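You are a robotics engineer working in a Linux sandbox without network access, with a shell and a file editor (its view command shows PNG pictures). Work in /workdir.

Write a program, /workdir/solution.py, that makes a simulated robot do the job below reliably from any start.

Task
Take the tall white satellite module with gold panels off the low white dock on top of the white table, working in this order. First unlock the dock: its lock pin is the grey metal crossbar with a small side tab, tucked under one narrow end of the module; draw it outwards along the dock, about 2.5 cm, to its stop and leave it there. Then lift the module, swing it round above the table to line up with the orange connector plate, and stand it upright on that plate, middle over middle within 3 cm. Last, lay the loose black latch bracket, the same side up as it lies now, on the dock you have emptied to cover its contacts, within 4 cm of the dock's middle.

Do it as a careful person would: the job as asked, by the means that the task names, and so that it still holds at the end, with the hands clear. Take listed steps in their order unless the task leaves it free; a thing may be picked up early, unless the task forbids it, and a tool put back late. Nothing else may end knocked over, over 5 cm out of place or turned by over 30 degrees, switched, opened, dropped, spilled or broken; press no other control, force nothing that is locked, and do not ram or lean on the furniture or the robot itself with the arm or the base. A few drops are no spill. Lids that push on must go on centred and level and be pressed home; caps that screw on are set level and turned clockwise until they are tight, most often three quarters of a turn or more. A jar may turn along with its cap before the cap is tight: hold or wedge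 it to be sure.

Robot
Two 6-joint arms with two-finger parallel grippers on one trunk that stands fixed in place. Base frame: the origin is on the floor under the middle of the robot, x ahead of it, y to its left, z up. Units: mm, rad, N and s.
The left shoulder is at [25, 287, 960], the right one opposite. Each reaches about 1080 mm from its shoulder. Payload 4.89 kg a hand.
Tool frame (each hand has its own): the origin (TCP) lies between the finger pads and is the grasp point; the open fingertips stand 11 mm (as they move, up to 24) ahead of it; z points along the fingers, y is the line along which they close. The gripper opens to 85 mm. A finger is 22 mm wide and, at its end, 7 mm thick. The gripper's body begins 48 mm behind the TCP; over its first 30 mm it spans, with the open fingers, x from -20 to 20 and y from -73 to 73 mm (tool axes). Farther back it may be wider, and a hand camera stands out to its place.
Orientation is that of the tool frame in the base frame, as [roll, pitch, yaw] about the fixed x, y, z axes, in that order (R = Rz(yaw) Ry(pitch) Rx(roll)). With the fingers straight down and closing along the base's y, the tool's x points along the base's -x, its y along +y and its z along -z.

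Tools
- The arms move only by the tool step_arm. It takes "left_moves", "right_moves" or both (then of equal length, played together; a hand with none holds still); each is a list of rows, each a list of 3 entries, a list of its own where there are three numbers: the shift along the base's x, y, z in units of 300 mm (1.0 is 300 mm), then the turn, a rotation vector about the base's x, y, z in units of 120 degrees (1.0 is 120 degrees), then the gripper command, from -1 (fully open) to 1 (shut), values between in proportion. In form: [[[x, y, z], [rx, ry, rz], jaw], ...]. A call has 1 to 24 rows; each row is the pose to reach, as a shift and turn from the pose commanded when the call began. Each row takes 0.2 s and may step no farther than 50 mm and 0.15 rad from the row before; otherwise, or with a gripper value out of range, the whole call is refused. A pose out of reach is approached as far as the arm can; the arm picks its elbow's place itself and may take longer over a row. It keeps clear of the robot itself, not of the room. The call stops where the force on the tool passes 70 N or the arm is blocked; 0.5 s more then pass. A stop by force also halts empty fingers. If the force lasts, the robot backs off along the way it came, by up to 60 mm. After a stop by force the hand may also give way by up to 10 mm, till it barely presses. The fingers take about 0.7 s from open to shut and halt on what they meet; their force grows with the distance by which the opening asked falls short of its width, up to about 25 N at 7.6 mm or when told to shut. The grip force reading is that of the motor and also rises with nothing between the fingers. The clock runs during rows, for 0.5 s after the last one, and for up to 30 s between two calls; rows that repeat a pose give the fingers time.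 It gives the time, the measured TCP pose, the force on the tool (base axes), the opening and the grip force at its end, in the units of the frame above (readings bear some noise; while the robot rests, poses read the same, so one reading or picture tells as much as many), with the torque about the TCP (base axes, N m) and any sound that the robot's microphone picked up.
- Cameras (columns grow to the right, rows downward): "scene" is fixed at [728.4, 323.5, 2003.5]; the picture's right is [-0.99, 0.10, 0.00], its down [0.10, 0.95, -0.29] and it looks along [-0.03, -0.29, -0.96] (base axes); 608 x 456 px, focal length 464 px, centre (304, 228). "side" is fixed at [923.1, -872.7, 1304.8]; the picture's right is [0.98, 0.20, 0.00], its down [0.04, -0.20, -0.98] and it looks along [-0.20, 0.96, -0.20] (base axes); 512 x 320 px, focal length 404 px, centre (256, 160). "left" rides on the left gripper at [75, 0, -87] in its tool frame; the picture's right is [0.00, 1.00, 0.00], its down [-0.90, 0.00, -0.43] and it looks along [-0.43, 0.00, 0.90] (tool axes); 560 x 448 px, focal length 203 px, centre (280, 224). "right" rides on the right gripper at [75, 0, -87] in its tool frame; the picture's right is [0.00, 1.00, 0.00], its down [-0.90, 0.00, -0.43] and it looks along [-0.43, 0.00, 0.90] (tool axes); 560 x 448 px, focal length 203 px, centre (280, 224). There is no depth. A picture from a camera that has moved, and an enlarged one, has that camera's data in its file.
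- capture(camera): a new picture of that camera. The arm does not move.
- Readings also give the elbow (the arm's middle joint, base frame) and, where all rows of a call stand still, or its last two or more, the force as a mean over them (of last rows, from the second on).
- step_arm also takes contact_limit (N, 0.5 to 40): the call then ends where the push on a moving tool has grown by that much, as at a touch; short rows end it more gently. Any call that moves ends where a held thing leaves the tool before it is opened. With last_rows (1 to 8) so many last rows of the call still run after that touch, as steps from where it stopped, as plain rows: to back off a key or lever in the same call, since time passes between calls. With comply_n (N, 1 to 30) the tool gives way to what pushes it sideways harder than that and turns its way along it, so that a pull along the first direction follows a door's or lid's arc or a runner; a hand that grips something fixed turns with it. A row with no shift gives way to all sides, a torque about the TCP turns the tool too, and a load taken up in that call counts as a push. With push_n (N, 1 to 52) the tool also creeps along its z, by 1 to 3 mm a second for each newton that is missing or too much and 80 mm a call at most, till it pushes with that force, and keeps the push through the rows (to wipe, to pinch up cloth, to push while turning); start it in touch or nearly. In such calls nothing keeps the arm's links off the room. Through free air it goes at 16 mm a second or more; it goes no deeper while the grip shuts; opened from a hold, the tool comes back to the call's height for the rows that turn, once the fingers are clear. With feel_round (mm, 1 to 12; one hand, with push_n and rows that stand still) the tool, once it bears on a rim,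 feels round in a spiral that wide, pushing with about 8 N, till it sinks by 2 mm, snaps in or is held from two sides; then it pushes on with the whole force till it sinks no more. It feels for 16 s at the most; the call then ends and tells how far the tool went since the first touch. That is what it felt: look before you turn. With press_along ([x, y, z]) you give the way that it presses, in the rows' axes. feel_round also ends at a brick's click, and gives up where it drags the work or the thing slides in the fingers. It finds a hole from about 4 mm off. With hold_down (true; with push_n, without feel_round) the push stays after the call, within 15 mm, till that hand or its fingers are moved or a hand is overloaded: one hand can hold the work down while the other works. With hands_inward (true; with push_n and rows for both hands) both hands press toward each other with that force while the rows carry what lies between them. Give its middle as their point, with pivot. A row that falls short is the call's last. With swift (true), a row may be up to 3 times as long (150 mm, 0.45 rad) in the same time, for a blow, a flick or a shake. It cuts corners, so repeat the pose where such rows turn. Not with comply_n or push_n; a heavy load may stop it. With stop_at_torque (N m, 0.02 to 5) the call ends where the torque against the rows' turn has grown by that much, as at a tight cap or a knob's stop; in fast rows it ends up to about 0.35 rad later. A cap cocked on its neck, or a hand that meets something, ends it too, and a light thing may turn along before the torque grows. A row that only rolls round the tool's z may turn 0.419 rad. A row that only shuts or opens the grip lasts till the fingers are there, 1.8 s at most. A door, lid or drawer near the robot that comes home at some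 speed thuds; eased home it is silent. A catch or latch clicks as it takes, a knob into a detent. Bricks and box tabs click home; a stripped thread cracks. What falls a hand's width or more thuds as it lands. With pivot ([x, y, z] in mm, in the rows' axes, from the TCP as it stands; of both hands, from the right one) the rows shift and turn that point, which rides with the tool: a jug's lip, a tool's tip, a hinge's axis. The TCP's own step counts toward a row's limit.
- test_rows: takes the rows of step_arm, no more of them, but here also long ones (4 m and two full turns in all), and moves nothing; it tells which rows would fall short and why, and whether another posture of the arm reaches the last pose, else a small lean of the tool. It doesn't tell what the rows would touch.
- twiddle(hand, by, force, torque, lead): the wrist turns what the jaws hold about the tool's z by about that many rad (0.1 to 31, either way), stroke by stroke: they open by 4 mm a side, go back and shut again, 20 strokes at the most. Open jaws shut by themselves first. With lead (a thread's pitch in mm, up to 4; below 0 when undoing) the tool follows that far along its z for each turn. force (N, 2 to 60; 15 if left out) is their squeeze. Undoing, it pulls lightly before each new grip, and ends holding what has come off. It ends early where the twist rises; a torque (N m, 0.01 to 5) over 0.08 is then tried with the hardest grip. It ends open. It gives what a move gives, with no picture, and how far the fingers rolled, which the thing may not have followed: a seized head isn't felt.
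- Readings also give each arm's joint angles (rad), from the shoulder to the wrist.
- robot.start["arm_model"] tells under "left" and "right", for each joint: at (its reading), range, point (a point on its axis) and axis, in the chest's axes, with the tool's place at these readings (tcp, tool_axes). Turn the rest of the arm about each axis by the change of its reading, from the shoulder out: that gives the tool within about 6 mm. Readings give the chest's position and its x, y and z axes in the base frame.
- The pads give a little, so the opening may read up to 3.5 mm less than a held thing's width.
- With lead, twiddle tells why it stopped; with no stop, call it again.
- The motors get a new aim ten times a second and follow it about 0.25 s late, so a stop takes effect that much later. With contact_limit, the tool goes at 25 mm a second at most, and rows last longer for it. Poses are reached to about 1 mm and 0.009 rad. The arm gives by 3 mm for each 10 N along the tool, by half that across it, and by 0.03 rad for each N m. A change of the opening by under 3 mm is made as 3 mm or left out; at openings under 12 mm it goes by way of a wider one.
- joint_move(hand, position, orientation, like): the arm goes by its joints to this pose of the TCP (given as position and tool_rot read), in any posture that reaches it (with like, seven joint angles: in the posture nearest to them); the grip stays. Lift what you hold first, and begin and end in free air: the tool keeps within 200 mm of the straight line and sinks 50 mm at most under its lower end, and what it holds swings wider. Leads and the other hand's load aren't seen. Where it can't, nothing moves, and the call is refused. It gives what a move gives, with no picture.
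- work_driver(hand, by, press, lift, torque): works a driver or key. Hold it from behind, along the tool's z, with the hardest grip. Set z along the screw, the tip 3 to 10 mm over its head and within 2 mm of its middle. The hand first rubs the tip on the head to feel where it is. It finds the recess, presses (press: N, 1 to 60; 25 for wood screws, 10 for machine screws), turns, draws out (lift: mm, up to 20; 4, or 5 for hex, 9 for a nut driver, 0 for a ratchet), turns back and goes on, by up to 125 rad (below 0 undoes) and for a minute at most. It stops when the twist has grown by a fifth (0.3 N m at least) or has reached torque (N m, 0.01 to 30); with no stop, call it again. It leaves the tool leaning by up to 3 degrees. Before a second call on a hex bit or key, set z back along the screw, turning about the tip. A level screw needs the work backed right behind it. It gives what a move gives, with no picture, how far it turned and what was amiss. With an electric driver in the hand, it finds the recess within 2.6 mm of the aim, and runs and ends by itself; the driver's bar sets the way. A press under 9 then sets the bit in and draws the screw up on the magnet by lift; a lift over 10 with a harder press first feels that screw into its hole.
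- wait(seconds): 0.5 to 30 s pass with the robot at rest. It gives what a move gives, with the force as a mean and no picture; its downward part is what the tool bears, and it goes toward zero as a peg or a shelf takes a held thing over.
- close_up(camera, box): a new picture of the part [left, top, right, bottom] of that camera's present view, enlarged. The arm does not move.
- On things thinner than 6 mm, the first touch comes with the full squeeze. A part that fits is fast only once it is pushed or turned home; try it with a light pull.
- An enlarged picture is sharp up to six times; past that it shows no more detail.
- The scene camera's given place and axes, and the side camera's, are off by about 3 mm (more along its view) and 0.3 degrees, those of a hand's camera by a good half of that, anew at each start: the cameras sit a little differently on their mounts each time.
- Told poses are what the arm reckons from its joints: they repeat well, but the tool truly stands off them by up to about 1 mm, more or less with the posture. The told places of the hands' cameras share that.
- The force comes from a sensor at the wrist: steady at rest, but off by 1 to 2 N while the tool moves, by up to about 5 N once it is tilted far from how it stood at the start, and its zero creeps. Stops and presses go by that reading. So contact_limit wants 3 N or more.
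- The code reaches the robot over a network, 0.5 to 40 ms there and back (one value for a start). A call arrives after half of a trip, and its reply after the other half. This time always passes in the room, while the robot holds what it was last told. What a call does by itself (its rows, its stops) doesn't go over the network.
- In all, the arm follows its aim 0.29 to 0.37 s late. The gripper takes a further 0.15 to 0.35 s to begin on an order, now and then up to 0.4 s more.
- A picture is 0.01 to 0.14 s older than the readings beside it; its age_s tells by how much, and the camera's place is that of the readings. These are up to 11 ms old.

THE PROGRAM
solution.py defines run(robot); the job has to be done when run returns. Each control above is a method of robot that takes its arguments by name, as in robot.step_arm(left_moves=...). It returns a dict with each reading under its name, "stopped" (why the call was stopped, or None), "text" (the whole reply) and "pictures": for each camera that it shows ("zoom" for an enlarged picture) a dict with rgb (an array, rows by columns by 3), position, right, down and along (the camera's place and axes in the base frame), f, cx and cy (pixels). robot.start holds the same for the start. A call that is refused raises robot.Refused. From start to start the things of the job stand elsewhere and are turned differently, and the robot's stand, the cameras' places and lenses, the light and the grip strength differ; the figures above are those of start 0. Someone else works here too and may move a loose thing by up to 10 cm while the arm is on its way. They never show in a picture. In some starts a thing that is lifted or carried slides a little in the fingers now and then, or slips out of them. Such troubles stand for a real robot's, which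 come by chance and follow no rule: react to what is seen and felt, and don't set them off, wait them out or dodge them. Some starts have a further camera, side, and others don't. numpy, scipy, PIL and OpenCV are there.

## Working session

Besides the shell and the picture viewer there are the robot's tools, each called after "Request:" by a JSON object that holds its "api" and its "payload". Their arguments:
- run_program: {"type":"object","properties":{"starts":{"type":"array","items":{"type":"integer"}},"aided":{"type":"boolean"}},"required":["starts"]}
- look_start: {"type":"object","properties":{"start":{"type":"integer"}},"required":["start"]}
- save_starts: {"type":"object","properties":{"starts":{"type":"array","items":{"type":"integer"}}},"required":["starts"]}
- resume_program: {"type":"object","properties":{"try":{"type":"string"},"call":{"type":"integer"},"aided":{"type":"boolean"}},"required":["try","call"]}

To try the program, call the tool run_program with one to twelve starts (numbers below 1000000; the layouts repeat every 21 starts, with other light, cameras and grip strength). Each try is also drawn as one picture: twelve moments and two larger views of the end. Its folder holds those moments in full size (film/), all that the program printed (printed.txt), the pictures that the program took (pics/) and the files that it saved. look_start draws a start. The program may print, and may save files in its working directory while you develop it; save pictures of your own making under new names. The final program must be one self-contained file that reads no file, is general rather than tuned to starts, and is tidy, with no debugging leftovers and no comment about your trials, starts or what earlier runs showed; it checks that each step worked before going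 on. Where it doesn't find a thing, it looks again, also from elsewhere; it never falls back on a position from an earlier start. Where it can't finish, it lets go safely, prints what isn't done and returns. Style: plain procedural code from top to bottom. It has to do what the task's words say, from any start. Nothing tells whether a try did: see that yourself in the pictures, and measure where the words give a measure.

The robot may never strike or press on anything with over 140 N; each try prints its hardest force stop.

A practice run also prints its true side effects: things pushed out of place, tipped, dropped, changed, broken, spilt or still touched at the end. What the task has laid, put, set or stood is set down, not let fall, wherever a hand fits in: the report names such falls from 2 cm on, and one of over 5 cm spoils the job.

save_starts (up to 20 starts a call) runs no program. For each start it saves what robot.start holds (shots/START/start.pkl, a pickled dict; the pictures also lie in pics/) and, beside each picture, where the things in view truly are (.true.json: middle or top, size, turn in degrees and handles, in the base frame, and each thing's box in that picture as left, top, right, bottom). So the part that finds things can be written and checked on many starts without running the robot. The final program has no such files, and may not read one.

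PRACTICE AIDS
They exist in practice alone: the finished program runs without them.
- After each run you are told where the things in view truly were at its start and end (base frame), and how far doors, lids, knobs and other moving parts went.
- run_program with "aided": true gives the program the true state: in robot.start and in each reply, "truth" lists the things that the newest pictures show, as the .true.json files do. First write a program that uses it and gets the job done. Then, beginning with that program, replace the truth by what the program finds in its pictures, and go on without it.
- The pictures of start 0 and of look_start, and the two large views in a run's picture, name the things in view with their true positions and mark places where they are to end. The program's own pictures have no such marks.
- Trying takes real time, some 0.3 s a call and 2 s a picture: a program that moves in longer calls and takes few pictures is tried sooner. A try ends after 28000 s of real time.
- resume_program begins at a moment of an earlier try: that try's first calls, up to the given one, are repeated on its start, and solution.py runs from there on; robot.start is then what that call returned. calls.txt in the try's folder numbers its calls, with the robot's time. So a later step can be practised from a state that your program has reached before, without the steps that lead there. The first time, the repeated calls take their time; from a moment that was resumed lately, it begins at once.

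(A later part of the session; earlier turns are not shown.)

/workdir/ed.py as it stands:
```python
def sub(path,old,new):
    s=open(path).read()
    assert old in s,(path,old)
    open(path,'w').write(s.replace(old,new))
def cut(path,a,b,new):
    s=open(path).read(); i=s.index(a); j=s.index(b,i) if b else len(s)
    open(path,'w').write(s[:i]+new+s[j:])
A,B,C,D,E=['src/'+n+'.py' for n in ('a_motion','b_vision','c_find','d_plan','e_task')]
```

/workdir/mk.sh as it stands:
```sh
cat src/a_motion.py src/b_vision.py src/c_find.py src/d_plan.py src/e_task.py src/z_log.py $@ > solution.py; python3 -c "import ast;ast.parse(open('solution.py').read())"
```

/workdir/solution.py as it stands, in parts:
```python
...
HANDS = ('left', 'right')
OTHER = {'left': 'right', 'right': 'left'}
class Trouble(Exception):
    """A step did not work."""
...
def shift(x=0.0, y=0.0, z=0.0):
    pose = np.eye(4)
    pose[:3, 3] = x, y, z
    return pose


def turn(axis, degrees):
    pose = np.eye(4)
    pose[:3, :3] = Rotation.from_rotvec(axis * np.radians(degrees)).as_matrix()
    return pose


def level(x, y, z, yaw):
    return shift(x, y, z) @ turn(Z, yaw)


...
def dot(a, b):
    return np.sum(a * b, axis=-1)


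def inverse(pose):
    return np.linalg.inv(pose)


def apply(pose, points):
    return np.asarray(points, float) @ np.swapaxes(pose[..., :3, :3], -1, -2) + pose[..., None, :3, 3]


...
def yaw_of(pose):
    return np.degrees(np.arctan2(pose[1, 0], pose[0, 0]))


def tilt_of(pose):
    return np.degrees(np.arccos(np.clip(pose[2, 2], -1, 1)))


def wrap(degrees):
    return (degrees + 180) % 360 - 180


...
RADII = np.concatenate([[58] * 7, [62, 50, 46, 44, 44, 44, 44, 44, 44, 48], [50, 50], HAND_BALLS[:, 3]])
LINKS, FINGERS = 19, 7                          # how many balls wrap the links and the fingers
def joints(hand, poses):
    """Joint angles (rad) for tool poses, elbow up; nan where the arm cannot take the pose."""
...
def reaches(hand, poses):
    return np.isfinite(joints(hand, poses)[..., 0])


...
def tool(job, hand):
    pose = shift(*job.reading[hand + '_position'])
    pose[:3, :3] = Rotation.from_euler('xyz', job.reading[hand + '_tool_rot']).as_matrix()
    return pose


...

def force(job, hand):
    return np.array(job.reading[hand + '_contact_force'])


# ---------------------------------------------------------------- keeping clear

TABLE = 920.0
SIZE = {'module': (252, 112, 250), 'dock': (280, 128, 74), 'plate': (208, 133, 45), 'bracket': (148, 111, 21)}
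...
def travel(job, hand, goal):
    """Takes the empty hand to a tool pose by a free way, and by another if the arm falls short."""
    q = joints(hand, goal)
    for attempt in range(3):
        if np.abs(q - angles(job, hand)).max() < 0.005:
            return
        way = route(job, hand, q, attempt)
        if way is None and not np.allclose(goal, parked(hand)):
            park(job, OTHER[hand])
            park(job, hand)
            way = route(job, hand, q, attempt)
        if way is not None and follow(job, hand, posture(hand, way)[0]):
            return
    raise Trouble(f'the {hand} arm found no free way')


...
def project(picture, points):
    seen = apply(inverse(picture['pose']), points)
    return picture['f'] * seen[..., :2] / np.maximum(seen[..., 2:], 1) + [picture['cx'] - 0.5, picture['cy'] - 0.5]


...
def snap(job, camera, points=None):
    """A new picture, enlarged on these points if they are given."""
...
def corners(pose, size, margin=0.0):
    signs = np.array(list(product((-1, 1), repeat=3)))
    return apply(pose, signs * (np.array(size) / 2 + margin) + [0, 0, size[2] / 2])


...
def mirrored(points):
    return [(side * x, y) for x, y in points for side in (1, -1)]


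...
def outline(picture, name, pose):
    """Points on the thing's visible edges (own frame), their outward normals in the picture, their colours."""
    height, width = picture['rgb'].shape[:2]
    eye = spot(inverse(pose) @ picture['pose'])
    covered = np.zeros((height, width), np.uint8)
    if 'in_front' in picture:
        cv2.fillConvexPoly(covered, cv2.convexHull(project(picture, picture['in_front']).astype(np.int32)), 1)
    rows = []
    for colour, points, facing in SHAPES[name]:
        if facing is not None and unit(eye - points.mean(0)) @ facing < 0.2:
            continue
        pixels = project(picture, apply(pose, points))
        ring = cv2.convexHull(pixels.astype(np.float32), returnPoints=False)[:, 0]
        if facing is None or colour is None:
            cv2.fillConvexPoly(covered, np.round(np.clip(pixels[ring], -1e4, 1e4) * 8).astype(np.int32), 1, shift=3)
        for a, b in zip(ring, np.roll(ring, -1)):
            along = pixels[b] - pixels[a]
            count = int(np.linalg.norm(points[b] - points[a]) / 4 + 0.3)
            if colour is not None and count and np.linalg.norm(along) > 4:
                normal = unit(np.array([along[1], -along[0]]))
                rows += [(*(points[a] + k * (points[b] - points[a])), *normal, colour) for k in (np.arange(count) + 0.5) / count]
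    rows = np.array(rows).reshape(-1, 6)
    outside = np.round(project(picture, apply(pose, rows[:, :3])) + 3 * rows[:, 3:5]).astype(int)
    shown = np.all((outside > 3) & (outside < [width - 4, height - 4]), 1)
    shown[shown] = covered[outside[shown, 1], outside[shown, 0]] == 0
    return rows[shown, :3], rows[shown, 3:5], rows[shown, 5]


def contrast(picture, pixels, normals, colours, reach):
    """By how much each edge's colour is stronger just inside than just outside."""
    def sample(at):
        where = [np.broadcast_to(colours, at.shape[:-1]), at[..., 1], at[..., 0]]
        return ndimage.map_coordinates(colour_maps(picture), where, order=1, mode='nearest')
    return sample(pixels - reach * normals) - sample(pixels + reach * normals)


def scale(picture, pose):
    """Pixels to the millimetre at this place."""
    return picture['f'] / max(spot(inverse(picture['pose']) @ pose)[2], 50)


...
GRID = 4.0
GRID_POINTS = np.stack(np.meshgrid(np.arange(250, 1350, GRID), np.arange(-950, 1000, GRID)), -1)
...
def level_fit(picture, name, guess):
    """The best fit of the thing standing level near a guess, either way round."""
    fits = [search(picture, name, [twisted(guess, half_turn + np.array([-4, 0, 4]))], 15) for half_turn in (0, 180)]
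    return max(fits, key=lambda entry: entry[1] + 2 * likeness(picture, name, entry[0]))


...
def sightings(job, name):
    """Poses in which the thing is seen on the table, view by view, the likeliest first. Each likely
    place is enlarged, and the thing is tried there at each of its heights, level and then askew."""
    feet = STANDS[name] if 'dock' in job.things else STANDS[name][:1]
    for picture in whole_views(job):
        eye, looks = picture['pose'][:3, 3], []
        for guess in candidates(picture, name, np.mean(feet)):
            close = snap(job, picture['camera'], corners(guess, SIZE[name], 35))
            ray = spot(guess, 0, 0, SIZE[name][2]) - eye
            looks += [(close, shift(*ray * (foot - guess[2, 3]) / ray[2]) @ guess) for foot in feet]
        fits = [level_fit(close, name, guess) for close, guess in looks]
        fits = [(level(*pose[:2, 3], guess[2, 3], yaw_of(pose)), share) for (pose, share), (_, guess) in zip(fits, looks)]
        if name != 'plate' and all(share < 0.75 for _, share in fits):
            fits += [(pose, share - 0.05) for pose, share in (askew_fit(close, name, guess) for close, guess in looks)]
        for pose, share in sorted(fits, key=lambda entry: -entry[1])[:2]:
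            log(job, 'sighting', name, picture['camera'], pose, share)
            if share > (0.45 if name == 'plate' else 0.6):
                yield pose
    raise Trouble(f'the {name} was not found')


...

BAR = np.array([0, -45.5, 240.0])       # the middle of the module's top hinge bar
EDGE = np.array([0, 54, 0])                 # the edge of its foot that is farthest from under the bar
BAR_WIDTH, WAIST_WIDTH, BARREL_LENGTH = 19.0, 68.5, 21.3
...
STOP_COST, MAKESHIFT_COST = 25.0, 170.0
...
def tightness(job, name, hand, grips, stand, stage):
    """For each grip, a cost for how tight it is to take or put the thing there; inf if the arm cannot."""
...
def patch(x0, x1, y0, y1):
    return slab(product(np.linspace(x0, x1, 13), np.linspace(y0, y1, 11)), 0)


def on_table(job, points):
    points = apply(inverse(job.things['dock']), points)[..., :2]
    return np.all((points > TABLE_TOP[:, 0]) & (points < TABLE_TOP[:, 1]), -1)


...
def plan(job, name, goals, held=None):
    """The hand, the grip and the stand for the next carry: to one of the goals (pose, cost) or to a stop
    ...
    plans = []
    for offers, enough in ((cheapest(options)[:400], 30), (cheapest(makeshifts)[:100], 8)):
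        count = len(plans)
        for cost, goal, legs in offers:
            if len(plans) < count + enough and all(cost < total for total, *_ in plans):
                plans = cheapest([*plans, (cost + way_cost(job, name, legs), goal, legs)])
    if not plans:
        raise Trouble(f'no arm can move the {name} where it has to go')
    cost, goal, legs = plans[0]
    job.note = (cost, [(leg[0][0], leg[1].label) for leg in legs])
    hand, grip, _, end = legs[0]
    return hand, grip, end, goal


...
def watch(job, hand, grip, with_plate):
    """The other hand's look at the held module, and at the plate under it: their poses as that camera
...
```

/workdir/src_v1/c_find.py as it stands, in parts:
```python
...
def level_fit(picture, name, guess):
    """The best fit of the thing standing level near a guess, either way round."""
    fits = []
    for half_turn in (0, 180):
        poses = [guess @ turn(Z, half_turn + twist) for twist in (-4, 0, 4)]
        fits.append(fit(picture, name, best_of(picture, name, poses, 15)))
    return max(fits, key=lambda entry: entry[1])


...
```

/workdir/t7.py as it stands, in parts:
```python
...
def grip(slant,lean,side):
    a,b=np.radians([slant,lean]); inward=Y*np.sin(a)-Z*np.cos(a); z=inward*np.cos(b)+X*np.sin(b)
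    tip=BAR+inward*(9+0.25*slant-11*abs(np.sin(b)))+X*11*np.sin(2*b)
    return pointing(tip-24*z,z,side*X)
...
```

```bash
cd /workdir && cat src/e_task.py
```

```text
# ---------------------------------------------------------------- close looks

def nearest_hands(pose):
    return HANDS if pose[1, 3] > 0 else HANDS[::-1]


def wall_view(hand, module):
    """The direction from which a hand best sees the markers in one of the module's walls."""
    across = module[:3, 1] * np.sign(module[:3, 1] @ (ARM_BASE * MIRROR[hand] - module[:3, 3]))
    return across + 0.4 * Z


def inspect(job, name):
    """Measures a thing at rest with a hand's camera. False if it is not where it was thought to be."""
    pose = job.things[name]
    for hand in nearest_hands(pose):
        park(job, OTHER[hand])
        view = (wall_view(hand, pose), 400) if name == 'module' else (np.array([-0.4, 0, 1]), 320, ['module'])
        if viewpoint(job, hand, spot(pose, 0, 0, SIZE[name][2] / 2), *view):
            picture = snap(job, hand, corners(pose, SIZE[name], 25))
            groups = [[guess] for guess in twisted(pose, (0, -3, 3))]
            for span in (21, 54):
                seen, share = search(picture, name, groups, span, upright=name != 'module' and tilt_of(pose) < 1.5)
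                log(job, 'inspect', name, hand, seen, share)
                if share > 0.6:
                    break
            if share < 0.6 and name != 'plate':
                askew, better = askew_fit(picture, name, pose)
                log(job, 'inspect askew', name, hand, askew, better)
                if better > 0.65:
                    seen, share = askew, better
            if share > 0.5:
                job.things[name] = standing(name, seen)
            return share > 0.5
    raise Trouble(f'no camera could be brought to the {name}')


def measure(job, name, plausible=lambda pose: True):
    """Brings a thing's pose up to date, searching for it if it has moved."""
    poses = sightings(job, name)
    while not (inspect(job, name) and plausible(job.things[name])):
        job.things[name] = next(poses)
    return job.things[name]


# ---------------------------------------------------------------- step 1: the lock pin

TAB = np.array([84.0, -69.5, 73.0])     # the lock pin's tab in the dock's frame, while locked
PIN_TRAVEL = 26.0


def pin_grip(job):
    """A hand, and its pose for pinching the tab from the side, camera underneath."""
    dock = job.things['dock']
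    for slope, hand in product((45, 40, 50, 35, 55), nearest_hands(dock)):
        z = Y * np.sin(np.radians(slope)) - Z * np.cos(np.radians(slope))
        pose = pointing(TAB - 17 * z, z, -Y)
        stations = dock @ np.array([pose @ shift(0, 0, -STAND_OFF), pose, shift(PIN_TRAVEL + 9) @ pose])
        if arm_room(job, hand, stations, ['dock', 'module']).min() > 4:
            return hand, pose
    raise Trouble('no arm reaches the lock pin')


def unlock(job):
    hand, pose = pin_grip(job)
    dock = job.things['dock']
    park(job, OTHER[hand])
    drawn = 0.0
    for short in (0, 3, -2, 5):
        grip = dock @ shift(drawn) @ pose @ shift(0, 0, -short)
        job.jaw[hand] = 40
        travel(job, hand, grip @ shift(0, 0, -STAND_OFF))
        follow(job, hand, [grip @ shift(0, 0, -20)], 20)
        follow(job, hand, [grip], 4, contact_limit=6)
        set_jaw(job, hand, 0)
        squeeze = job.reading[hand + '_finger_force']
        log(job, 'tab', hand)
        at_stop = False
        if 4.5 < opening(job, hand) < 12:
            follow(job, hand, [shift(*(PIN_TRAVEL - 6 - drawn) * dock[:3, 0]) @ tool(job, hand)], 4, contact_limit=20)
            log(job, 'pull1', hand)
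            at_stop = not follow(job, hand, [shift(*14 * dock[:3, 0]) @ tool(job, hand)], 1, contact_limit=5)
            drawn = spot(inverse(dock) @ tool(job, hand))[0] - TAB[0]
            at_stop = at_stop and drawn > PIN_TRAVEL - 5 and 4.5 < opening(job, hand) < 12
            log(job, 'pull2', hand, drawn)
        if at_stop:     # the tab may spring back as the pinch ends, so one finger pushes it home
            set_jaw(job, hand, 18)
            follow(job, hand, [shift(*10 * dock[:3, 0]) @ tool(job, hand)], 1, contact_limit=3)
            log(job, 'pull2 nudge', hand, spot(inverse(dock) @ tool(job, hand))[0] - TAB[0] - drawn)
        set_jaw(job, hand, 36)
        follow(job, hand, [tool(job, hand) @ shift(0, 0, -STAND_OFF)], 20)
        if at_stop:
            job.grips = {'module': module_grips(squeeze), 'bracket': bracket_grips()}
            return
    raise Trouble('the lock pin is not drawn to its stop')


# ---------------------------------------------------------------- carrying

def open_for(job, hand, name, grip):
    """Readies the hand for a grip: its fingers open as it travels."""
    job.load, job.width = name, grip.width
    job.jaw[hand] = min(grip.width + 22, 85)


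def holds(job, hand):
    return abs(opening(job, hand) - job.width) < 9


def carry(job, hand, way, pace, **options):
    """Moves the held thing. False if it has left the fingers."""
    if not follow(job, hand, way, pace, **options) and holds(job, hand):
        raise Trouble(f'the arm was stopped while carrying the {job.load}')
    return holds(job, hand)


def transfer(job, hand, way):
    """Carries the held thing along its way, and on higher up if it touches something. False if it has left the fingers."""
    if follow(job, hand, way, 10, contact_limit=15) or not holds(job, hand):
        return holds(job, hand)
    log(job, 'blocked', hand)
    here = tool(job, hand)
    rest = way[np.linalg.norm(spot(way) - spot(here), axis=1).argmin():]
    return carry(job, hand, shift(0, 0, 25) @ np.array([here, *rest]), 10, contact_limit=15)


def release(job, hand):
    """Lets go and backs away."""
    set_jaw(job, hand, min(job.width + 22, 85))
    job.holder = None
    here = tool(job, hand)
    follow(job, hand, [here @ shift(0, 0, -STAND_OFF) if job.load == 'module' else shift(0, 0, 45) @ here], 15)


# ---------------------------------------------------------------- step 2: the module

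def lean_of(pose):
    """By how much the module's top leans towards its +y (its swing) and towards its +x (its nod)."""
    return np.degrees([np.arctan2(-pose[2, 1], pose[2, 2]), -np.arcsin(pose[2, 0])])


def grip_bar(job, hand, grip):
    """Shuts the fingers on the module's bar, as deep as they go. False if they do not sit well."""
    stand = job.things['module']
    pose, inward = stand @ grip.pose, stand[:3, :3] @ grip.inward
    open_for(job, hand, 'module', grip)
    travel(job, hand, stand @ grip.take[0])
    follow(job, hand, [pose @ shift(0, 0, -22)], 20)
    if not follow(job, hand, [shift(*-7 * inward) @ pose], 4, contact_limit=5):
        log(job, 'early touch', hand)
        return False
    set_jaw(job, hand, grip.width + 2.5)
    log(job, 'narrow', hand)
    follow(job, hand, [shift(*7 * inward) @ pose], 1, contact_limit=6)
    log(job, 'deep', hand, round(inward @ gap(pose, tool(job, hand))[0], 1))
    for _ in range(4):
        set_jaw(job, hand, 0)
        log(job, 'bar shut', hand, round(opening(job, hand) - grip.width, 1))
        if opening(job, hand) < grip.width + 0.2:
            return holds(job, hand)
        job.jaw[hand] = grip.width + 4
        here = tool(job, hand)
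        send(job, hand, [here] * 4 + [shift(*-inward * (1 + 1.3 * (opening(job, hand) - grip.width))) @ here])
    return False


def take_module(job, hand, grip):
    """Takes the module by its bar, tips it and lifts it. False if it is not held."""
    if not grip_bar(job, hand, grip):
        return False
    job.holder, job.in_hand = hand, inverse(grip.pose)
    stand = job.things['module']
    swing, nod = lean_of(stand)
    righted = level(*spot(stand, *EDGE) + 1.3 * abs(nod) * Z, yaw_of(stand)) @ shift(*-EDGE)
    way = [righted @ pose for pose in grip.take[2:-1] if lean_of(pose @ job.in_hand)[0] > swing]
    return carry(job, hand, [*way, lifted(grip, stand) @ grip.carried], 5, contact_limit=30)


def watch(job, hand, grip, with_plate):
    """The other hand's look at the held module, and at the plate under it: their poses as that camera
    sees them (None for a thing that is not there)."""
    held, plate = tool(job, hand) @ job.in_hand, job.things['plate']
    picture = snap(job, OTHER[hand], np.vstack([corners(held, SIZE['module'], 30)] + [corners(plate, SIZE['plate'], 15)] * with_plate))
    nods = [held @ about(BAR, grip.pose[:3, 1], nod) for nod in (0, -3, 3, -6, 6, -9, 9, -13, 13)]
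    groups = [[nod @ leaning(BAR, swing) for swing in range(-10, 23, 2)] for nod in nods]
    module, share = search(picture, 'module', groups, 12, upright=False)
    rel = inverse(tool(job, hand) @ inverse(grip.pose)) @ module
    log(job, 'watch', 'module', hand, module, share, 'slid', np.round(spot(rel, *BAR) - BAR, 1), round(lean_of(rel)[0], 1))
    if share < 0.5:
        return None, None
    job.in_hand = inverse(tool(job, hand)) @ module
    if not with_plate:
        return module, None
    picture['in_front'] = corners(module, (215, 112, 250))
    for span, twists in ((21, (-3, 0, 3)), (102, range(-20, 21, 5))):
        seen, share = search(picture, 'plate', [twisted(plate, twists)], span)
        log(job, 'watch', 'plate', hand, seen, share)
        if share > 0.65:
            break
    if share < 0.45 or abs(seen[2, 3] - TABLE) > 12:
        return module, None
    job.things['plate'] = level(*seen[:2, 3], TABLE, yaw_of(seen))
    return module, seen


def look_at_seat(job, hand, grip, end, goal):
    """The held module's pose in the frame of its seat on the plate, or else of its end pose on the table."""
    module, plate = watch(job, hand, grip, goal is not None)
    if module is None or goal is not None and plate is None:
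        return None
    return inverse(end if goal is None else level(*plate[:3, 3], yaw_of(plate)) @ SEATS[goal][0]) @ module


def line_up(job, hand, grip, end, goal, edge, over, play):
    """Brings the held module's lowest edge over its place, shifted by over, to within play.
    Gives the module's pose in that place's frame, or None."""
    for looks in range(8):
        off = look_at_seat(job, hand, grip, end, goal)
        if off is None:
            break
        miss = np.add(edge, over) + 75 * abs(off[2, 0]) * Z - spot(off, *edge)
        log(job, 'miss', hand, np.round(miss, 1), round(-yaw_of(off), 1))
        limit = play * (1 + looks / 7)
        twist = -yaw_of(off) if abs(yaw_of(off)) > 0.6 * limit else 0
        if not twist and np.all(np.abs(miss) < limit * np.array([1.5, 1, 3])):
            return off
        aim = tool(job, hand) @ job.in_hand @ inverse(off) @ shift(*miss) @ about(spot(off, *edge), Z, twist) @ off
        poses = [aim @ about(BAR, X, more) @ inverse(job.in_hand) for more in range(0, 13, 4)]
        poses = [pose for pose in poses if arm_room(job, hand, pose, ['module'], ['module']) > 0]
        if not poses or not carry(job, hand, poses[:1], 10):
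            break
    return None


def roll_upright(job, hand, edge):
    """Rolls the module upright about the edge it has landed on, and lets it bear on its foot.
    Gives the way the hand rolled."""
    here = tool(job, hand)
    module = here @ job.in_hand
    swing, nod = lean_of(module)
    pivot = np.add(edge, [75 * np.sign(nod), 0, 0])
    leans = np.linspace((swing, nod), 0, 9)
    rolls = [module @ inverse(leaning(pivot, swing, nod)) @ leaning(pivot, *lean) @ inverse(module) for lean in leans]
    way, bar = np.array(rolls) @ here, spot(module, *BAR)
    if arm_room(job, hand, np.array([*way, way[-1] @ shift(0, 0, -STAND_OFF)]), ['module'], ['module']).min() < 0:
        way = [shift(*spot(roll, *bar) - bar) @ here for roll in rolls]
        log(job, 'plain roll')
    follow(job, hand, way, 6)
    log(job, 'rolled', hand)
    follow(job, hand, [shift(0, 0, -7) @ tool(job, hand)], 1, contact_limit=5)
    return list(way)


def stand_module(job, hand, grip, end, goal):
    """Stands the hovering module at its end pose, on a seat of the plate or on the table, under the other
    hand's eye. It hangs aslant, so it is landed on its lowest edge and rolled upright. False if that fails."""
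    edge, aside, height, play = {None: (EDGE, 0, 14, 4), 0: ((0, 42, 0), 0, 27, 1.5)}.get(goal, (EDGE, 1, 12, 1.5))
    job.things['module'] = tool(job, hand) @ job.in_hand
    ahead = joints(hand, end @ np.array(grip.put))
    if not viewpoint(job, OTHER[hand], spot(end, 0, 0, 120), wall_view(OTHER[hand], end), 430, others=ahead):
        log(job, 'no viewpoint')
        return False
    for along in (0, 2.5, -2.5, 5, -5):
        off = line_up(job, hand, grip, end, goal, edge, (along, aside, height), play)
        if off is None:
            return False
        way = [tool(job, hand)]
        seat = way[0] @ job.in_hand @ inverse(off)
        drop = spot(off, *edge)[2] - 75 * abs(off[2, 0])
        in_air = (follow(job, hand, [shift(0, 0, 5 - drop) @ way[0]], 2, contact_limit=4)
                  and follow(job, hand, [shift(0, 0, -10 - drop) @ way[0]], 0.7, contact_limit=3))
        log(job, 'touch', hand, round(tool(job, hand)[2, 3] - way[0][2, 3] + drop, 1))
        if not in_air and way[0][2, 3] - tool(job, hand)[2, 3] > drop - 7 and watch(job, hand, grip, False)[0] is not None:
            way += roll_upright(job, hand, edge)
            module = watch(job, hand, grip, False)[0]
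            off = None if module is None else inverse(seat) @ module
            log(job, 'stood', hand, off)
            if off is not None and tilt_of(off) < 4 and abs(off[2, 3]) < 7 and abs(off[1, 3]) < (8 if goal else 20):
                job.things['module'] = end
                return True
        if not holds(job, hand) or not carry(job, hand, way[::-1], 6):
            return False
    return False


def module_is_seated(job):
    pose = inverse(job.things['plate']) @ job.things['module']
    log(job, 'module on plate', pose)
    return np.hypot(*pose[:2, 3]) < 24 and 18 < pose[2, 3] < 52 and tilt_of(pose) < 4 and abs(wrap(2 * yaw_of(pose))) < 20


def move_module(job):
    prices = [cost for _, cost in SEATS]

    def seats():
        return [(job.things['plate'] @ pose, price) for (pose, _), price in zip(SEATS, prices)]

    for _ in range(8):
        start = measure(job, 'module')
        if module_is_seated(job):
            return
        plate_in_view = box_distance(start[None, :3, 3], job.things['plate'], SIZE['plate']) > 40
        if plate_in_view:
            locate(job, 'plate')
        hand, grip, end, goal = plan(job, 'module', seats())
        log(job, 'plan', job.note, goal, end)
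        park(job, OTHER[hand])
        held = take_module(job, hand, grip)
        for attempt in range(4):
            way = held and carry_way(job, 'module', hand, grip, start, end)[1]
            held = held and transfer(job, hand, way)
            before = job.things['plate']
            if not held or stand_module(job, hand, grip, end, goal) or not holds(job, hand):
                break
            log(job, 'back', hand)
            park(job, OTHER[hand])
            held = transfer(job, hand, way[::-1])
            job.things['module'] = start
            if held:
                if plate_in_view:
                    locate(job, 'plate')
                if goal is not None and np.linalg.norm(gap(before, job.things['plate'])[0]) < 15:
                    prices[goal] += 100
                _, _, end, goal = plan(job, 'module', seats(), (hand, grip))
                log(job, 'plan', job.note, goal, end)
                park(job, OTHER[hand])
        else:
            raise Trouble('the module cannot be stood on the plate')
        log(job, 'release', hand)
        release(job, hand)
        if job.things['module'] is not end:
            grip.cost += 10
            locate(job, 'module')
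    raise Trouble('the module is not standing on the plate')


# ---------------------------------------------------------------- step 3: the bracket

def take_bracket(job, hand, grip):
    """Takes the bracket across its waist after a last look at it, and lifts it. False if it is not held."""
    stand = job.things['bracket']
    open_for(job, hand, 'bracket', grip)
    travel(job, hand, stand @ grip.take[0])
    picture = snap(job, hand, corners(stand, SIZE['bracket'], 25))
    seen, share = search(picture, 'bracket', [[stand]], 15)
    log(job, 'last look', hand, inverse(stand) @ seen, share)
    if share < 0.5:
        return False
    stand = shift(*gap(stand, seen)[0][:2]) @ stand
    deeper = 5 if tilt_of(stand) > 3 else 0
    pose = stand @ shift(0, 0, -deeper) @ grip.pose
    follow(job, hand, [stand @ shift(0, 0, 30) @ grip.pose], 20)
    follow(job, hand, [pose], 4, contact_limit=5)
    if np.linalg.norm(gap(tool(job, hand), pose)[0]) > 6 + deeper:
        log(job, 'early touch', hand, np.round(gap(tool(job, hand), pose)[0], 1))
        return False
    set_jaw(job, hand, 0)
    log(job, 'waist shut', hand)
    if not holds(job, hand):
        return False
    job.holder = hand
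    up = lifted(grip, stand)
    return carry(job, hand, [shift(*gap(stand, up)[0]) @ pose, up @ grip.pose], 8)


def bracket_is_laid(job):
    pose = inverse(job.things['dock']) @ job.things['bracket']
    log(job, 'bracket on dock', pose)
    return np.hypot(*pose[:2, 3]) < 27 and pose[2, 3] > 55 and tilt_of(pose) < 6 and abs(pose[0, 0]) > 0.75


def move_bracket(job):
    for _ in range(8):
        start = measure(job, 'bracket')
        if bracket_is_laid(job):
            return
        hand, grip, end, goal = plan(job, 'bracket', [(job.things['dock'] @ pose, cost) for pose, cost in BEDS])
        log(job, 'plan', job.note, goal, end)
        park(job, OTHER[hand])
        if take_bracket(job, hand, grip) and transfer(job, hand, carry_way(job, 'bracket', hand, grip, start, end)[1]):
            follow(job, hand, [shift(0, 0, -5) @ end @ grip.pose], 2, contact_limit=4)
            log(job, 'laid', hand, np.round(gap(end @ grip.pose, tool(job, hand))[0], 1))
            job.things['bracket'] = end
        release(job, hand)
        if job.things['bracket'] is not end:
            grip.cost += 10
            locate(job, 'bracket')
    raise Trouble('the bracket is not lying on the dock')


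# ---------------------------------------------------------------- the job

def survey(job):
    """Finds the things. The dock is hidden under the module, which stands squarely on it."""
    for name in ('module', 'plate', 'bracket'):
        locate(job, name)
    clutter(job)
    module = measure(job, 'module', lambda pose: tilt_of(pose) < 4 and abs(pose[2, 3] - DOCKED) < 10)
    job.things['dock'] = level(*module[:2, 3], TABLE, yaw_of(module))


def put_down(job):
    """Sets down whatever is held, right where it is."""
    hand = job.holder
    if hand and holds(job, hand):
        follow(job, hand, [shift(0, 0, -160) @ tool(job, hand)], 4, contact_limit=4)
        if job.load == 'module':
            roll_upright(job, hand, EDGE)
    if hand:
        release(job, hand)


def run(robot):
    job = begin(robot)
    steps = [(survey, 'find the things'), (unlock, 'unlock the dock'), (move_module, 'stand the module on the plate'),
             (move_bracket, 'lay the bracket on the dock'), (move_module, 'check that the module still stands on the plate')]
    try:
        while steps:
            steps[0][0](job)
            steps.pop(0)
    except (Trouble, robot.Refused) as trouble:
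        print(f'Stopped: {trouble}. Not done:', '; '.join(text for _, text in steps))
        log(job, 'STOPPED', trouble)
    try:
        put_down(job)
        for hand in HANDS:
            park(job, hand)
    except (Trouble, robot.Refused) as trouble:
        print(f'The arms are not parked: {trouble}')
```

```bash
cd /workdir && cat > fin.py <<'EOF'
import ast, re, sys
src = ''.join(open(f'src/{n}.py').read() for n in ('a_motion','b_vision','c_find','d_plan','e_task'))
tree = ast.parse(src)
drop = set()
for node in ast.walk(tree):
    if isinstance(node, ast.Expr) and isinstance(node.value, ast.Call) and getattr(node.value.func, 'id', '') == 'log':
        drop |= set(range(node.lineno, node.end_lineno + 1))
lines = src.split('\n')
out = []
for i, l in enumerate(lines, 1):
    s = l.strip()
    if i in drop or s.startswith(('job.note =', 'rel = inverse(', 'label=(')):
        continue
    out.append(l)
text = '\n'.join(out)
def sub(a, b):
    global text
    assert text.count(a) == 1, (a, text.count(a))
    text = text.replace(a, b)
sub('''def force(job, hand):
    return np.array(job.reading[hand + '_contact_force'])


''', '')
sub('''    cost, goal, legs = plans[0]
''', '''    _, goal, legs = plans[0]
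''')
text = text.rstrip('\n') + '\n'
ast.parse(text)
open(sys.argv[1] if len(sys.argv) > 1 else 'solution.py', 'w').write(text)
# unused names
t = ast.parse(text)
names = [n.id for n in ast.walk(t) if isinstance(n, ast.Name) and isinstance(n.ctx, ast.Load)]
for n in t.body:
    if isinstance(n, (ast.FunctionDef, ast.ClassDef)) and n.name not in names: print('unused def', n.name)
    if isinstance(n, ast.Assign):
        for x in ast.walk(n.targets[0]):
            if isinstance(x, ast.Name) and x.id not in names: print('unused const', x.id)
    if isinstance(n, (ast.Import, ast.ImportFrom)):
        for a in n.names:
            if (a.asname or a.name) not in names: print('unused import', a.name)
for f in ast.walk(t):
    if isinstance(f, ast.FunctionDef):
        loads = {n.id for n in ast.walk(f) if isinstance(n, ast.Name) and isinstance(n.ctx, ast.Load)}
        stores = {n.id for n in ast.walk(f) if isinstance(n, ast.Name) and isinstance(n.ctx, ast.Store)} | {a.arg for a in f.args.args}
        u = stores - loads - {'_'}
        if u: print('unused local', f.name, u)
print(len(text.split('\n')), 'lines; longest', max(map(len, text.split('\n'))))
EOF
python3 fin.py /tmp/final.py; grep -n "log(\|note\|label\|truth\|open(" /tmp/final.py; awk 'length>130' /tmp/final.py | wc -l; awk 'length>120' /tmp/final.py | wc -l; python3 -m pyflakes /tmp/final.py 2>&1 | head
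```

```text
unused def run
unused local move_module {'attempt'}
unused local move_bracket {'goal'}
1317 lines; longest 143
369:        picture['maps'] = np.array([gold, orange, -0.25 * np.log(np.maximum(red, np.maximum(green, blue)) + 10), -gold])
6
28
python3.13: No module named pyflakes
```

```bash
cd /workdir && awk 'length>120 {print FILENAME":"FNR": "$0}' src/a_motion.py src/b_vision.py src/c_find.py src/d_plan.py src/e_task.py | grep -v "log(job"
```

```text
src/a_motion.py:125:         q = np.stack([q1, q2, q3, q4, np.arccos(dot(z, side)), np.arctan2(dot(np.cross(x, link), z), -dot(link, x))], -1)
src/a_motion.py:195:     own = np.linalg.norm(balls[..., LINKS + 1:, None, :] - balls[..., None, :LINKS - 2:2, :], axis=-1) - RADII[:LINKS - 2:2]
src/a_motion.py:354:     job = SimpleNamespace(robot=robot, reading=robot.start, things={}, lenses={}, jaw=dict.fromkeys(HANDS, 85.0), holder=None)
src/b_vision.py:47:     bend = [(96.3 + 7 * np.cos(a), side * (46.6 + 7 * np.sin(a))) for a in np.radians([0, 30, 60, 90]) for side in (1, -1)]
src/b_vision.py:83:                 rows += [(*(points[a] + k * (points[b] - points[a])), *normal, colour) for k in (np.arange(count) + 0.5) / count]
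src/b_vision.py:105:     """Of these poses, each moved by up to span (along the table if upright, else across the view), the one whose edges fit best."""
src/b_vision.py:113:             scores = np.minimum(contrast(picture, pixels, normals, colours, max(2.5 * scale(picture, pose), 1.5)), 0.15).mean(1)
src/b_vision.py:152:             change -= np.linalg.solve(slope.T * weight @ slope + np.diag(slack ** -2), slope.T * weight @ miss + change / slack ** 2)
src/b_vision.py:199:         scores.append(cv2.filter2D(strength, -1, inside / inside.sum() - around / around.sum(), borderType=cv2.BORDER_CONSTANT))
src/c_find.py:25:     """The share of the outline that has the thing's colour well inside and not well outside. Glints do not mislead it."""
src/c_find.py:27:     steps = contrast(picture, project(picture, apply(pose, points)), normals, colours, max(3 * scale(picture, pose), 1.5))
src/c_find.py:46:             pose = turn(Z, yaw_of(guess) + half_turn + twist) @ turn(turn(Z, way + aside)[:3, 0], tilt) @ shift(0, 0, -half)
src/c_find.py:75:         fits = [(level(*pose[:2, 3], guess[2, 3], yaw_of(pose)), share) for (pose, share), (_, guess) in zip(fits, looks)]
src/d_plan.py:65:     shortcuts = [(0, 0), (20, 0), (40, 0), (60, 0), (0, 3), (45, 3), (60, 3), (45, 5), (60, 5)]     # slide, tilt left out
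src/d_plan.py:78:     barrels = [(level(x, y, 0, 90), BARREL_LENGTH, 23.5, lean, 22) for x, y in mirrored([(55, 49), (36, -49)]) for lean in range(-30, 31, 10)]
src/d_plan.py:87:                 pose=pose, carried=pose, lift=shift(0, 0, 30), cost=1.4 * sag + lean ** 2 / 80, width=width, hover=14 + sag, headroom=10 + sag,
src/d_plan.py:133:             ring = cv2.convexHull(np.round((corners(pose, SIZE[other])[:, :2] - GRID_POINTS[0, 0]) / GRID).astype(np.int32))
src/d_plan.py:147:         styles = [(part, np.interp(part, turning, (0, swing))) for turning in ((0, 1), (0, 0.5), (0.25, 0.75), (0.5, 1))]
src/d_plan.py:152:             steps = np.maximum(np.linalg.norm(np.diff(places, axis=0), axis=1), 320 * np.radians(np.abs(np.diff(turned))))
src/d_plan.py:164:     return 0.3 + 0.3 * (ground.max(1) > TABLE) + 3 * lopsided + 3 * ~on_table(job, apply(poses, patch(-45, 45, -35, 35))).all(1)
src/d_plan.py:190:         if np.isinf(tightness(job, name, hand, [grip], start, 'take') + tightness(job, name, hand, [grip], end, 'put'))[0]:
src/d_plan.py:227:     If all that is too awkward, it goes to a stop at which it is easier to take. A held (hand, grip) thing keeps its grip."""
src/d_plan.py:251:                 options.append((STOP_COST + there[k] + on[k] + detour / 25, None, [leg, (second, grips[later[k]], stops[k], end)]))
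src/e_task.py:120:     """Carries the held thing along its way, and on higher up if it touches something. False if it has left the fingers."""
src/e_task.py:185:     picture = snap(job, OTHER[hand], np.vstack([corners(held, SIZE['module'], 30)] + [corners(plate, SIZE['plate'], 15)] * with_plate))
src/e_task.py:275:         if not in_air and way[0][2, 3] - tool(job, hand)[2, 3] > drop - 7 and watch(job, hand, grip, False)[0] is not None:
src/e_task.py:291:     return np.hypot(*pose[:2, 3]) < 24 and 18 < pose[2, 3] < 52 and tilt_of(pose) < 4 and abs(wrap(2 * yaw_of(pose))) < 20
src/e_task.py:418:              (move_bracket, 'lay the bracket on the dock'), (move_module, 'check that the module still stands on the plate')]
```

```bash
cd /workdir && cp -r src src_086 && cat > /tmp/e.py <<'EOF'
import sys; sys.path.insert(0,'/workdir')
from ed import *
sub(A, """        q = np.stack([q1, q2, q3, q4, np.arccos(dot(z, side)), np.arctan2(dot(np.cross(x, link), z), -dot(link, x))], -1)
""", """        q6 = np.arctan2(dot(np.cross(x, link), z), -dot(link, x))
        q = np.stack([q1, q2, q3, q4, np.arccos(dot(z, side)), q6], -1)
""")
sub(A, """    own = np.linalg.norm(balls[..., LINKS + 1:, None, :] - balls[..., None, :LINKS - 2:2, :], axis=-1) - RADII[:LINKS - 2:2]
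    clear[..., LINKS + 1:] = np.minimum(clear[..., LINKS + 1:], own.min(-1))
""", """    outer, inner = slice(LINKS + 1, None), slice(0, LINKS - 2, 2)
    own = np.linalg.norm(balls[..., outer, None, :] - balls[..., None, inner, :], axis=-1) - RADII[inner]
    clear[..., outer] = np.minimum(clear[..., outer], own.min(-1))
""")
sub(A, """    job = SimpleNamespace(robot=robot, reading=robot.start, things={}, lenses={}, jaw=dict.fromkeys(HANDS, 85.0), holder=None)
""", """    job = SimpleNamespace(robot=robot, reading=robot.start, things={}, lenses={}, holder=None)
    job.jaw = dict.fromkeys(HANDS, 85.0)
""")
sub(A, """    q = joints(hand, goal)
    for attempt in range(3):
""", """    if not reaches(hand, goal):
        raise Trouble(f'the {hand} arm does not reach its goal')
    q = joints(hand, goal)
    for attempt in range(3):
""")
sub(B, """    bend = [(96.3 + 7 * np.cos(a), side * (46.6 + 7 * np.sin(a))) for a in np.radians([0, 30, 60, 90]) for side in (1, -1)]
""", """    around = np.radians([0, 30, 60, 90])
    bend = [(96.3 + 7 * np.cos(a), side * (46.6 + 7 * np.sin(a))) for a in around for side in (1, -1)]
""")
sub(B, """                rows += [(*(points[a] + k * (points[b] - points[a])), *normal, colour) for k in (np.arange(count) + 0.5) / count]
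""", """                shares = (np.arange(count) + 0.5) / count
                rows += [(*(points[a] + k * (points[b] - points[a])), *normal, colour) for k in shares]
""")
sub(B, '''    """Of these poses, each moved by up to span (along the table if upright, else across the view), the one whose edges fit best."""
''', '''    """Of these poses, each moved by up to span (along the table if upright, else across the view),
    the one whose edges fit best."""
''')
sub(B, """            scores = np.minimum(contrast(picture, pixels, normals, colours, max(2.5 * scale(picture, pose), 1.5)), 0.15).mean(1)
""", """            reach = max(2.5 * scale(picture, pose), 1.5)
            scores = np.minimum(contrast(picture, pixels, normals, colours, reach), 0.15).mean(1)
""")
sub(B, """            change -= np.linalg.solve(slope.T * weight @ slope + np.diag(slack ** -2), slope.T * weight @ miss + change / slack ** 2)
""", """            stiffness = slope.T * weight @ slope + np.diag(slack ** -2)
            change -= np.linalg.solve(stiffness, slope.T * weight @ miss + change / slack ** 2)
""")
sub(B, """        scores.append(cv2.filter2D(strength, -1, inside / inside.sum() - around / around.sum(), borderType=cv2.BORDER_CONSTANT))
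""", """        kernel = inside / inside.sum() - around / around.sum()
        scores.append(cv2.filter2D(strength, -1, kernel, borderType=cv2.BORDER_CONSTANT))
""")
sub(C, '''    """The share of the outline that has the thing's colour well inside and not well outside. Glints do not mislead it."""
''', '''    """The share of the outline that has the thing's colour well inside it and not well outside it."""
''')
sub(C, """    steps = contrast(picture, project(picture, apply(pose, points)), normals, colours, max(3 * scale(picture, pose), 1.5))
""", """    pixels = project(picture, apply(pose, points))
    steps = contrast(picture, pixels, normals, colours, max(3 * scale(picture, pose), 1.5))
""")
sub(C, """            pose = turn(Z, yaw_of(guess) + half_turn + twist) @ turn(turn(Z, way + aside)[:3, 0], tilt) @ shift(0, 0, -half)
""", """            axis = turn(Z, way + aside)[:3, 0]
            pose = turn(Z, yaw_of(guess) + half_turn + twist) @ turn(axis, tilt) @ shift(0, 0, -half)
""")
sub(C, """        fits = [level_fit(close, name, guess) for close, guess in looks]
        fits = [(level(*pose[:2, 3], guess[2, 3], yaw_of(pose)), share) for (pose, share), (_, guess) in zip(fits, looks)]
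""", """        fits = []
        for close, guess in looks:
            pose, share = level_fit(close, name, guess)
            fits.append((level(*pose[:2, 3], guess[2, 3], yaw_of(pose)), share))
""")
sub(D, """    shortcuts = [(0, 0), (20, 0), (40, 0), (60, 0), (0, 3), (45, 3), (60, 3), (45, 5), (60, 5)]     # slide, tilt left out
""", """    # For an arm that is short of reach: how far the foot slides, and how much of the tilt is left out.
    shortcuts = [(0, 0), (20, 0), (40, 0), (60, 0), (0, 3), (45, 3), (60, 3), (45, 5), (60, 5)]
""")
sub(D, """    barrels = [(level(x, y, 0, 90), BARREL_LENGTH, 23.5, lean, 22) for x, y in mirrored([(55, 49), (36, -49)]) for lean in range(-30, 31, 10)]
""", """    barrels = [(level(x, y, 0, 90), BARREL_LENGTH, 23.5, lean, 22)
               for x, y in mirrored([(55, 49), (36, -49)]) for lean in range(-30, 31, 10)]
""")
sub(D, """                pose=pose, carried=pose, lift=shift(0, 0, 30), cost=1.4 * sag + lean ** 2 / 80, width=width, hover=14 + sag, headroom=10 + sag,
""", """                pose=pose, carried=pose, lift=shift(0, 0, 30), cost=1.4 * sag + lean ** 2 / 80,
                width=width, hover=14 + sag, headroom=10 + sag,
""")
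sub(D, """            ring = cv2.convexHull(np.round((corners(pose, SIZE[other])[:, :2] - GRID_POINTS[0, 0]) / GRID).astype(np.int32))
""", """            cells = np.round((corners(pose, SIZE[other])[:, :2] - GRID_POINTS[0, 0]) / GRID)
            ring = cv2.convexHull(cells.astype(np.int32))
""")
sub(D, """        styles = [(part, np.interp(part, turning, (0, swing))) for turning in ((0, 1), (0, 0.5), (0.25, 0.75), (0.5, 1))]
""", """        styles = [(part, np.interp(part, turning, (0, swing)))
                  for turning in ((0, 1), (0, 0.5), (0.25, 0.75), (0.5, 1))]
""")
sub(D, """            steps = np.maximum(np.linalg.norm(np.diff(places, axis=0), axis=1), 320 * np.radians(np.abs(np.diff(turned))))
""", """            strides = np.linalg.norm(np.diff(places, axis=0), axis=1)
            steps = np.maximum(strides, 320 * np.radians(np.abs(np.diff(turned))))
""")
sub(D, """    return 0.3 + 0.3 * (ground.max(1) > TABLE) + 3 * lopsided + 3 * ~on_table(job, apply(poses, patch(-45, 45, -35, 35))).all(1)
""", """    beside = ~on_table(job, apply(poses, patch(-45, 45, -35, 35))).all(1)
    return 0.3 + 0.3 * (ground.max(1) > TABLE) + 3 * lopsided + 3 * beside
""")
sub(D, """        if np.isinf(tightness(job, name, hand, [grip], start, 'take') + tightness(job, name, hand, [grip], end, 'put'))[0]:
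            return np.inf
""", """        for stand, stage in ((start, 'take'), (end, 'put')):
            if np.isinf(tightness(job, name, hand, [grip], stand, stage)[0]):
                return np.inf
""")
sub(D, '''    If all that is too awkward, it goes to a stop at which it is easier to take. A held (hand, grip) thing keeps its grip."""
''', '''    If all that is too awkward, it goes to a stop at which it is easier to take.
    A thing that is held already, by (hand, grip), keeps that grip."""
''')
sub(D, """                options.append((STOP_COST + there[k] + on[k] + detour / 25, None, [leg, (second, grips[later[k]], stops[k], end)]))
""", """                legs = [leg, (second, grips[later[k]], stops[k], end)]
                options.append((STOP_COST + there[k] + on[k] + detour / 25, None, legs))
""")
sub(D, """BAR = np.array([0, -45.5, 240.0])       # the middle of the module's top hinge bar
EDGE = np.array([0, 54, 0])                 # the edge""", """BAR = np.array([0, -45.5, 240.0])       # the middle of the module's top hinge bar
EDGE = np.array([0, 54, 0])             # the edge""")
sub(E, '''    """Carries the held thing along its way, and on higher up if it touches something. False if it has left the fingers."""
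''', '''    """Carries the held thing along its way, and on higher up if it touches something.
    False if it has left the fingers."""
''')
sub(E, """    picture = snap(job, OTHER[hand], np.vstack([corners(held, SIZE['module'], 30)] + [corners(plate, SIZE['plate'], 15)] * with_plate))
""", """    wanted = [corners(held, SIZE['module'], 30)] + [corners(plate, SIZE['plate'], 15)] * with_plate
    picture = snap(job, OTHER[hand], np.vstack(wanted))
""")
sub(E, """        if not in_air and way[0][2, 3] - tool(job, hand)[2, 3] > drop - 7 and watch(job, hand, grip, False)[0] is not None:
""", """        landed = not in_air and way[0][2, 3] - tool(job, hand)[2, 3] > drop - 7
        if landed and watch(job, hand, grip, False)[0] is not None:
""")
sub(E, """    return np.hypot(*pose[:2, 3]) < 24 and 18 < pose[2, 3] < 52 and tilt_of(pose) < 4 and abs(wrap(2 * yaw_of(pose))) < 20
""", """    lined_up = abs(wrap(2 * yaw_of(pose))) < 20
    return np.hypot(*pose[:2, 3]) < 24 and 18 < pose[2, 3] < 52 and tilt_of(pose) < 4 and lined_up
""")
sub(E, """    steps = [(survey, 'find the things'), (unlock, 'unlock the dock'), (move_module, 'stand the module on the plate'),
             (move_bracket, 'lay the bracket on the dock'), (move_module, 'check that the module still stands on the plate')]
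""", """    steps = [(survey, 'find the things'),
             (unlock, 'unlock the dock'),
             (move_module, 'stand the module on the plate'),
             (move_bracket, 'lay the bracket on the dock'),
             (move_module, 'check that the module still stands on the plate')]
""")
sub(E, "        for attempt in range(4):\n            way = held", "        for _ in range(4):\n            way = held")
EOF
python3 /tmp/e.py && python3 - <<'EOF'
s=open('/workdir/fin.py').read()
s=s.replace("text = text.rstrip(", """sub("hand, grip, end, goal = plan(job, 'bracket'", "hand, grip, end, _ = plan(job, 'bracket'")
text = text.rstrip(""")
open('/workdir/fin.py','w').write(s)
EOF
python3 fin.py solution.py; cat t21.py | head -40; grep -n "#" solution.py | grep -v "^[0-9]*:# -----"
```

```text
unused def run
1349 lines; longest 120
from t3 import *
def prof(job,name,way,grip):
    poses=way@inverse(grip.carried)
    steps=np.maximum(np.linalg.norm(np.diff(poses[:,:3,3],axis=0),axis=1),[320*np.linalg.norm(gap(a,b)[1]) for a,b in zip(poses,poses[1:])])
    
    ground = look_up(relief(job, name), apply(poses[1:], patch(-85, 85, -55, 55))).reshape(-1, 13, 11).max(1)
    lop=np.abs(ground[:, :5].max(1) - ground[:, 6:].max(1)) > 25
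    off=~on_table(job, apply(poses[1:], patch(-45, 45, -35, 35))).all(1)
    return steps.sum(),steps@lop,steps@off,poses
def one3(i):
    job=mkjob(i,float(sys.argv[1])); out=[]; W=[]
    for leg in range(3):
        start=job.things['module']
        hand,grip,end,goal=plan(job,'module',[(job.things['plate']@p,c) for p,c in SEATS])
        way=carry_way(job,'module',hand,grip,start,end)[1]
        L,lop,off,poses=prof(job,'module',way,grip); W.append(poses)
        out.append(f"{hand[0]}{grip.label} c{job.note[0]:.0f} n{len(job.note[1])} g{goal} L{L:.0f} lop{lop:.0f} off{off:.0f}")
        job.things['module']=end
        if goal is not None: break
    im=np.full((400,400,3),255,np.uint8); D=inverse(job.things['dock'])
    def px(p): q=apply(D,p); return np.round(np.c_[250+q[:,0]*0.3,150-q[:,1]*0.3]).astype(np.int32)
    g=GRID_POINTS[job.clutter]; 
    for p in px(np.c_[g,0*g[:,0]]):
        if 0<=p[0]<400 and 0<=p[1]<400: im[p[1],p[0]]=(210,210,210)
    cv2.polylines(im,[px(apply(job.things['dock'],[[-650,-320,0],[360,-320,0],[360,100,0],[-650,100,0]]))],True,(0,0,0))
    for n in ('dock','plate','bracket'): cv2.polylines(im,[cv2.convexHull(px(corners(job.things[n],SIZE[n])))],True,(255,100,0),2)
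    for k,poses in enumerate(W):
        for p in poses[::4]: cv2.polylines(im,[px(apply(p,[[-85,-55,0],[85,-55,0],[85,55,0],[-85,55,0]]))],True,[(0,0,255),(0,150,0),(200,0,200)][k])
    cv2.putText(im,str(i),(5,20),0,0.6,(0,0,0))
    return f"{i} "+' | '.join(out),im[60:320]
if __name__=='__main__':
    from multiprocessing import Pool
    R=Pool().map(one3,range(21))
    for l,_ in R: print(l)
    ims=[im for _,im in R]+[R[0][1]*0]*3
    for k in range(len(ims)): cv2.putText(ims[k],str(k),(5,20),0,0.6,(0,0,0))
    Image.fromarray(np.vstack([np.hstack(ims[k:k+4]) for k in range(0,24,4)])).save('v/ways.png')
99:ARM_BASE = np.array([60.0, -420.0, 960.0])      # the right arm's; the left arm is its mirror image
104:# Balls that wrap an arm: upper arm, forearm, wrist, then the hand (place in the tool frame, radius).
109:LINKS, FINGERS = 19, 7                          # how many balls wrap the links and the fingers
177:ARM_GAP = 60.0                                  # the robot does not let its arms come nearer than this
572:# The heights at which each thing may stand: first where it starts, then where else it may come to rest.
677:BAR = np.array([0, -45.5, 240.0])       # the middle of the module's top hinge bar
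678:EDGE = np.array([0, 54, 0])             # the edge of its foot that is farthest from under the bar
681:FOOTPRINT = {'module': (-145, 145, -95, 80), 'bracket': (-95, 95, -75, 75)}     # as carried, with a margin
682:BERTH = {'module': (-116, 116, -85, 72), 'bracket': (-88, 88, -70, 70)}         # as set down and lifted
685:HOVER = 38.0                            # how high over its place the module's carry begins and ends
686:TABLE_TOP = np.array([[-650, 360], [-320, 100]])    # the part near the robot, in the frame of the dock fixed on it
688:FALL_COST = {'module': 0.12, 'bracket': 0.02}   # for each millimetre of the way and unit of hazard
690:# Places as (pose, cost). The module's seats on the plate: in the first, the hinge barrels of the two
691:# mesh. In the others, half a turn round, the module stands on the plate's round barrels. Its foot is just too
692:# narrow to span their crests, so it is set a little askew, with a corner over each.
695:# The bracket's beds on the dock. Lying along the dock it covers the contacts and is borne by them and
696:# by the dock's barrels. The beds off the middle are for an arm that cannot reach farther.
725:    shallow = max(slant - 30, 0) * max(abs(lean) - 30, 0)       # such a finger is stopped short by the hinge
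736:    # For an arm that is short of reach: how far the foot slides, and how much of the tilt is left out.
990:TAB = np.array([84.0, -69.5, 73.0])     # the lock pin's tab in the dock's frame, while locked
1025:        if at_stop:     # the tab may spring back as the pinch ends, so one finger pushes it home
```

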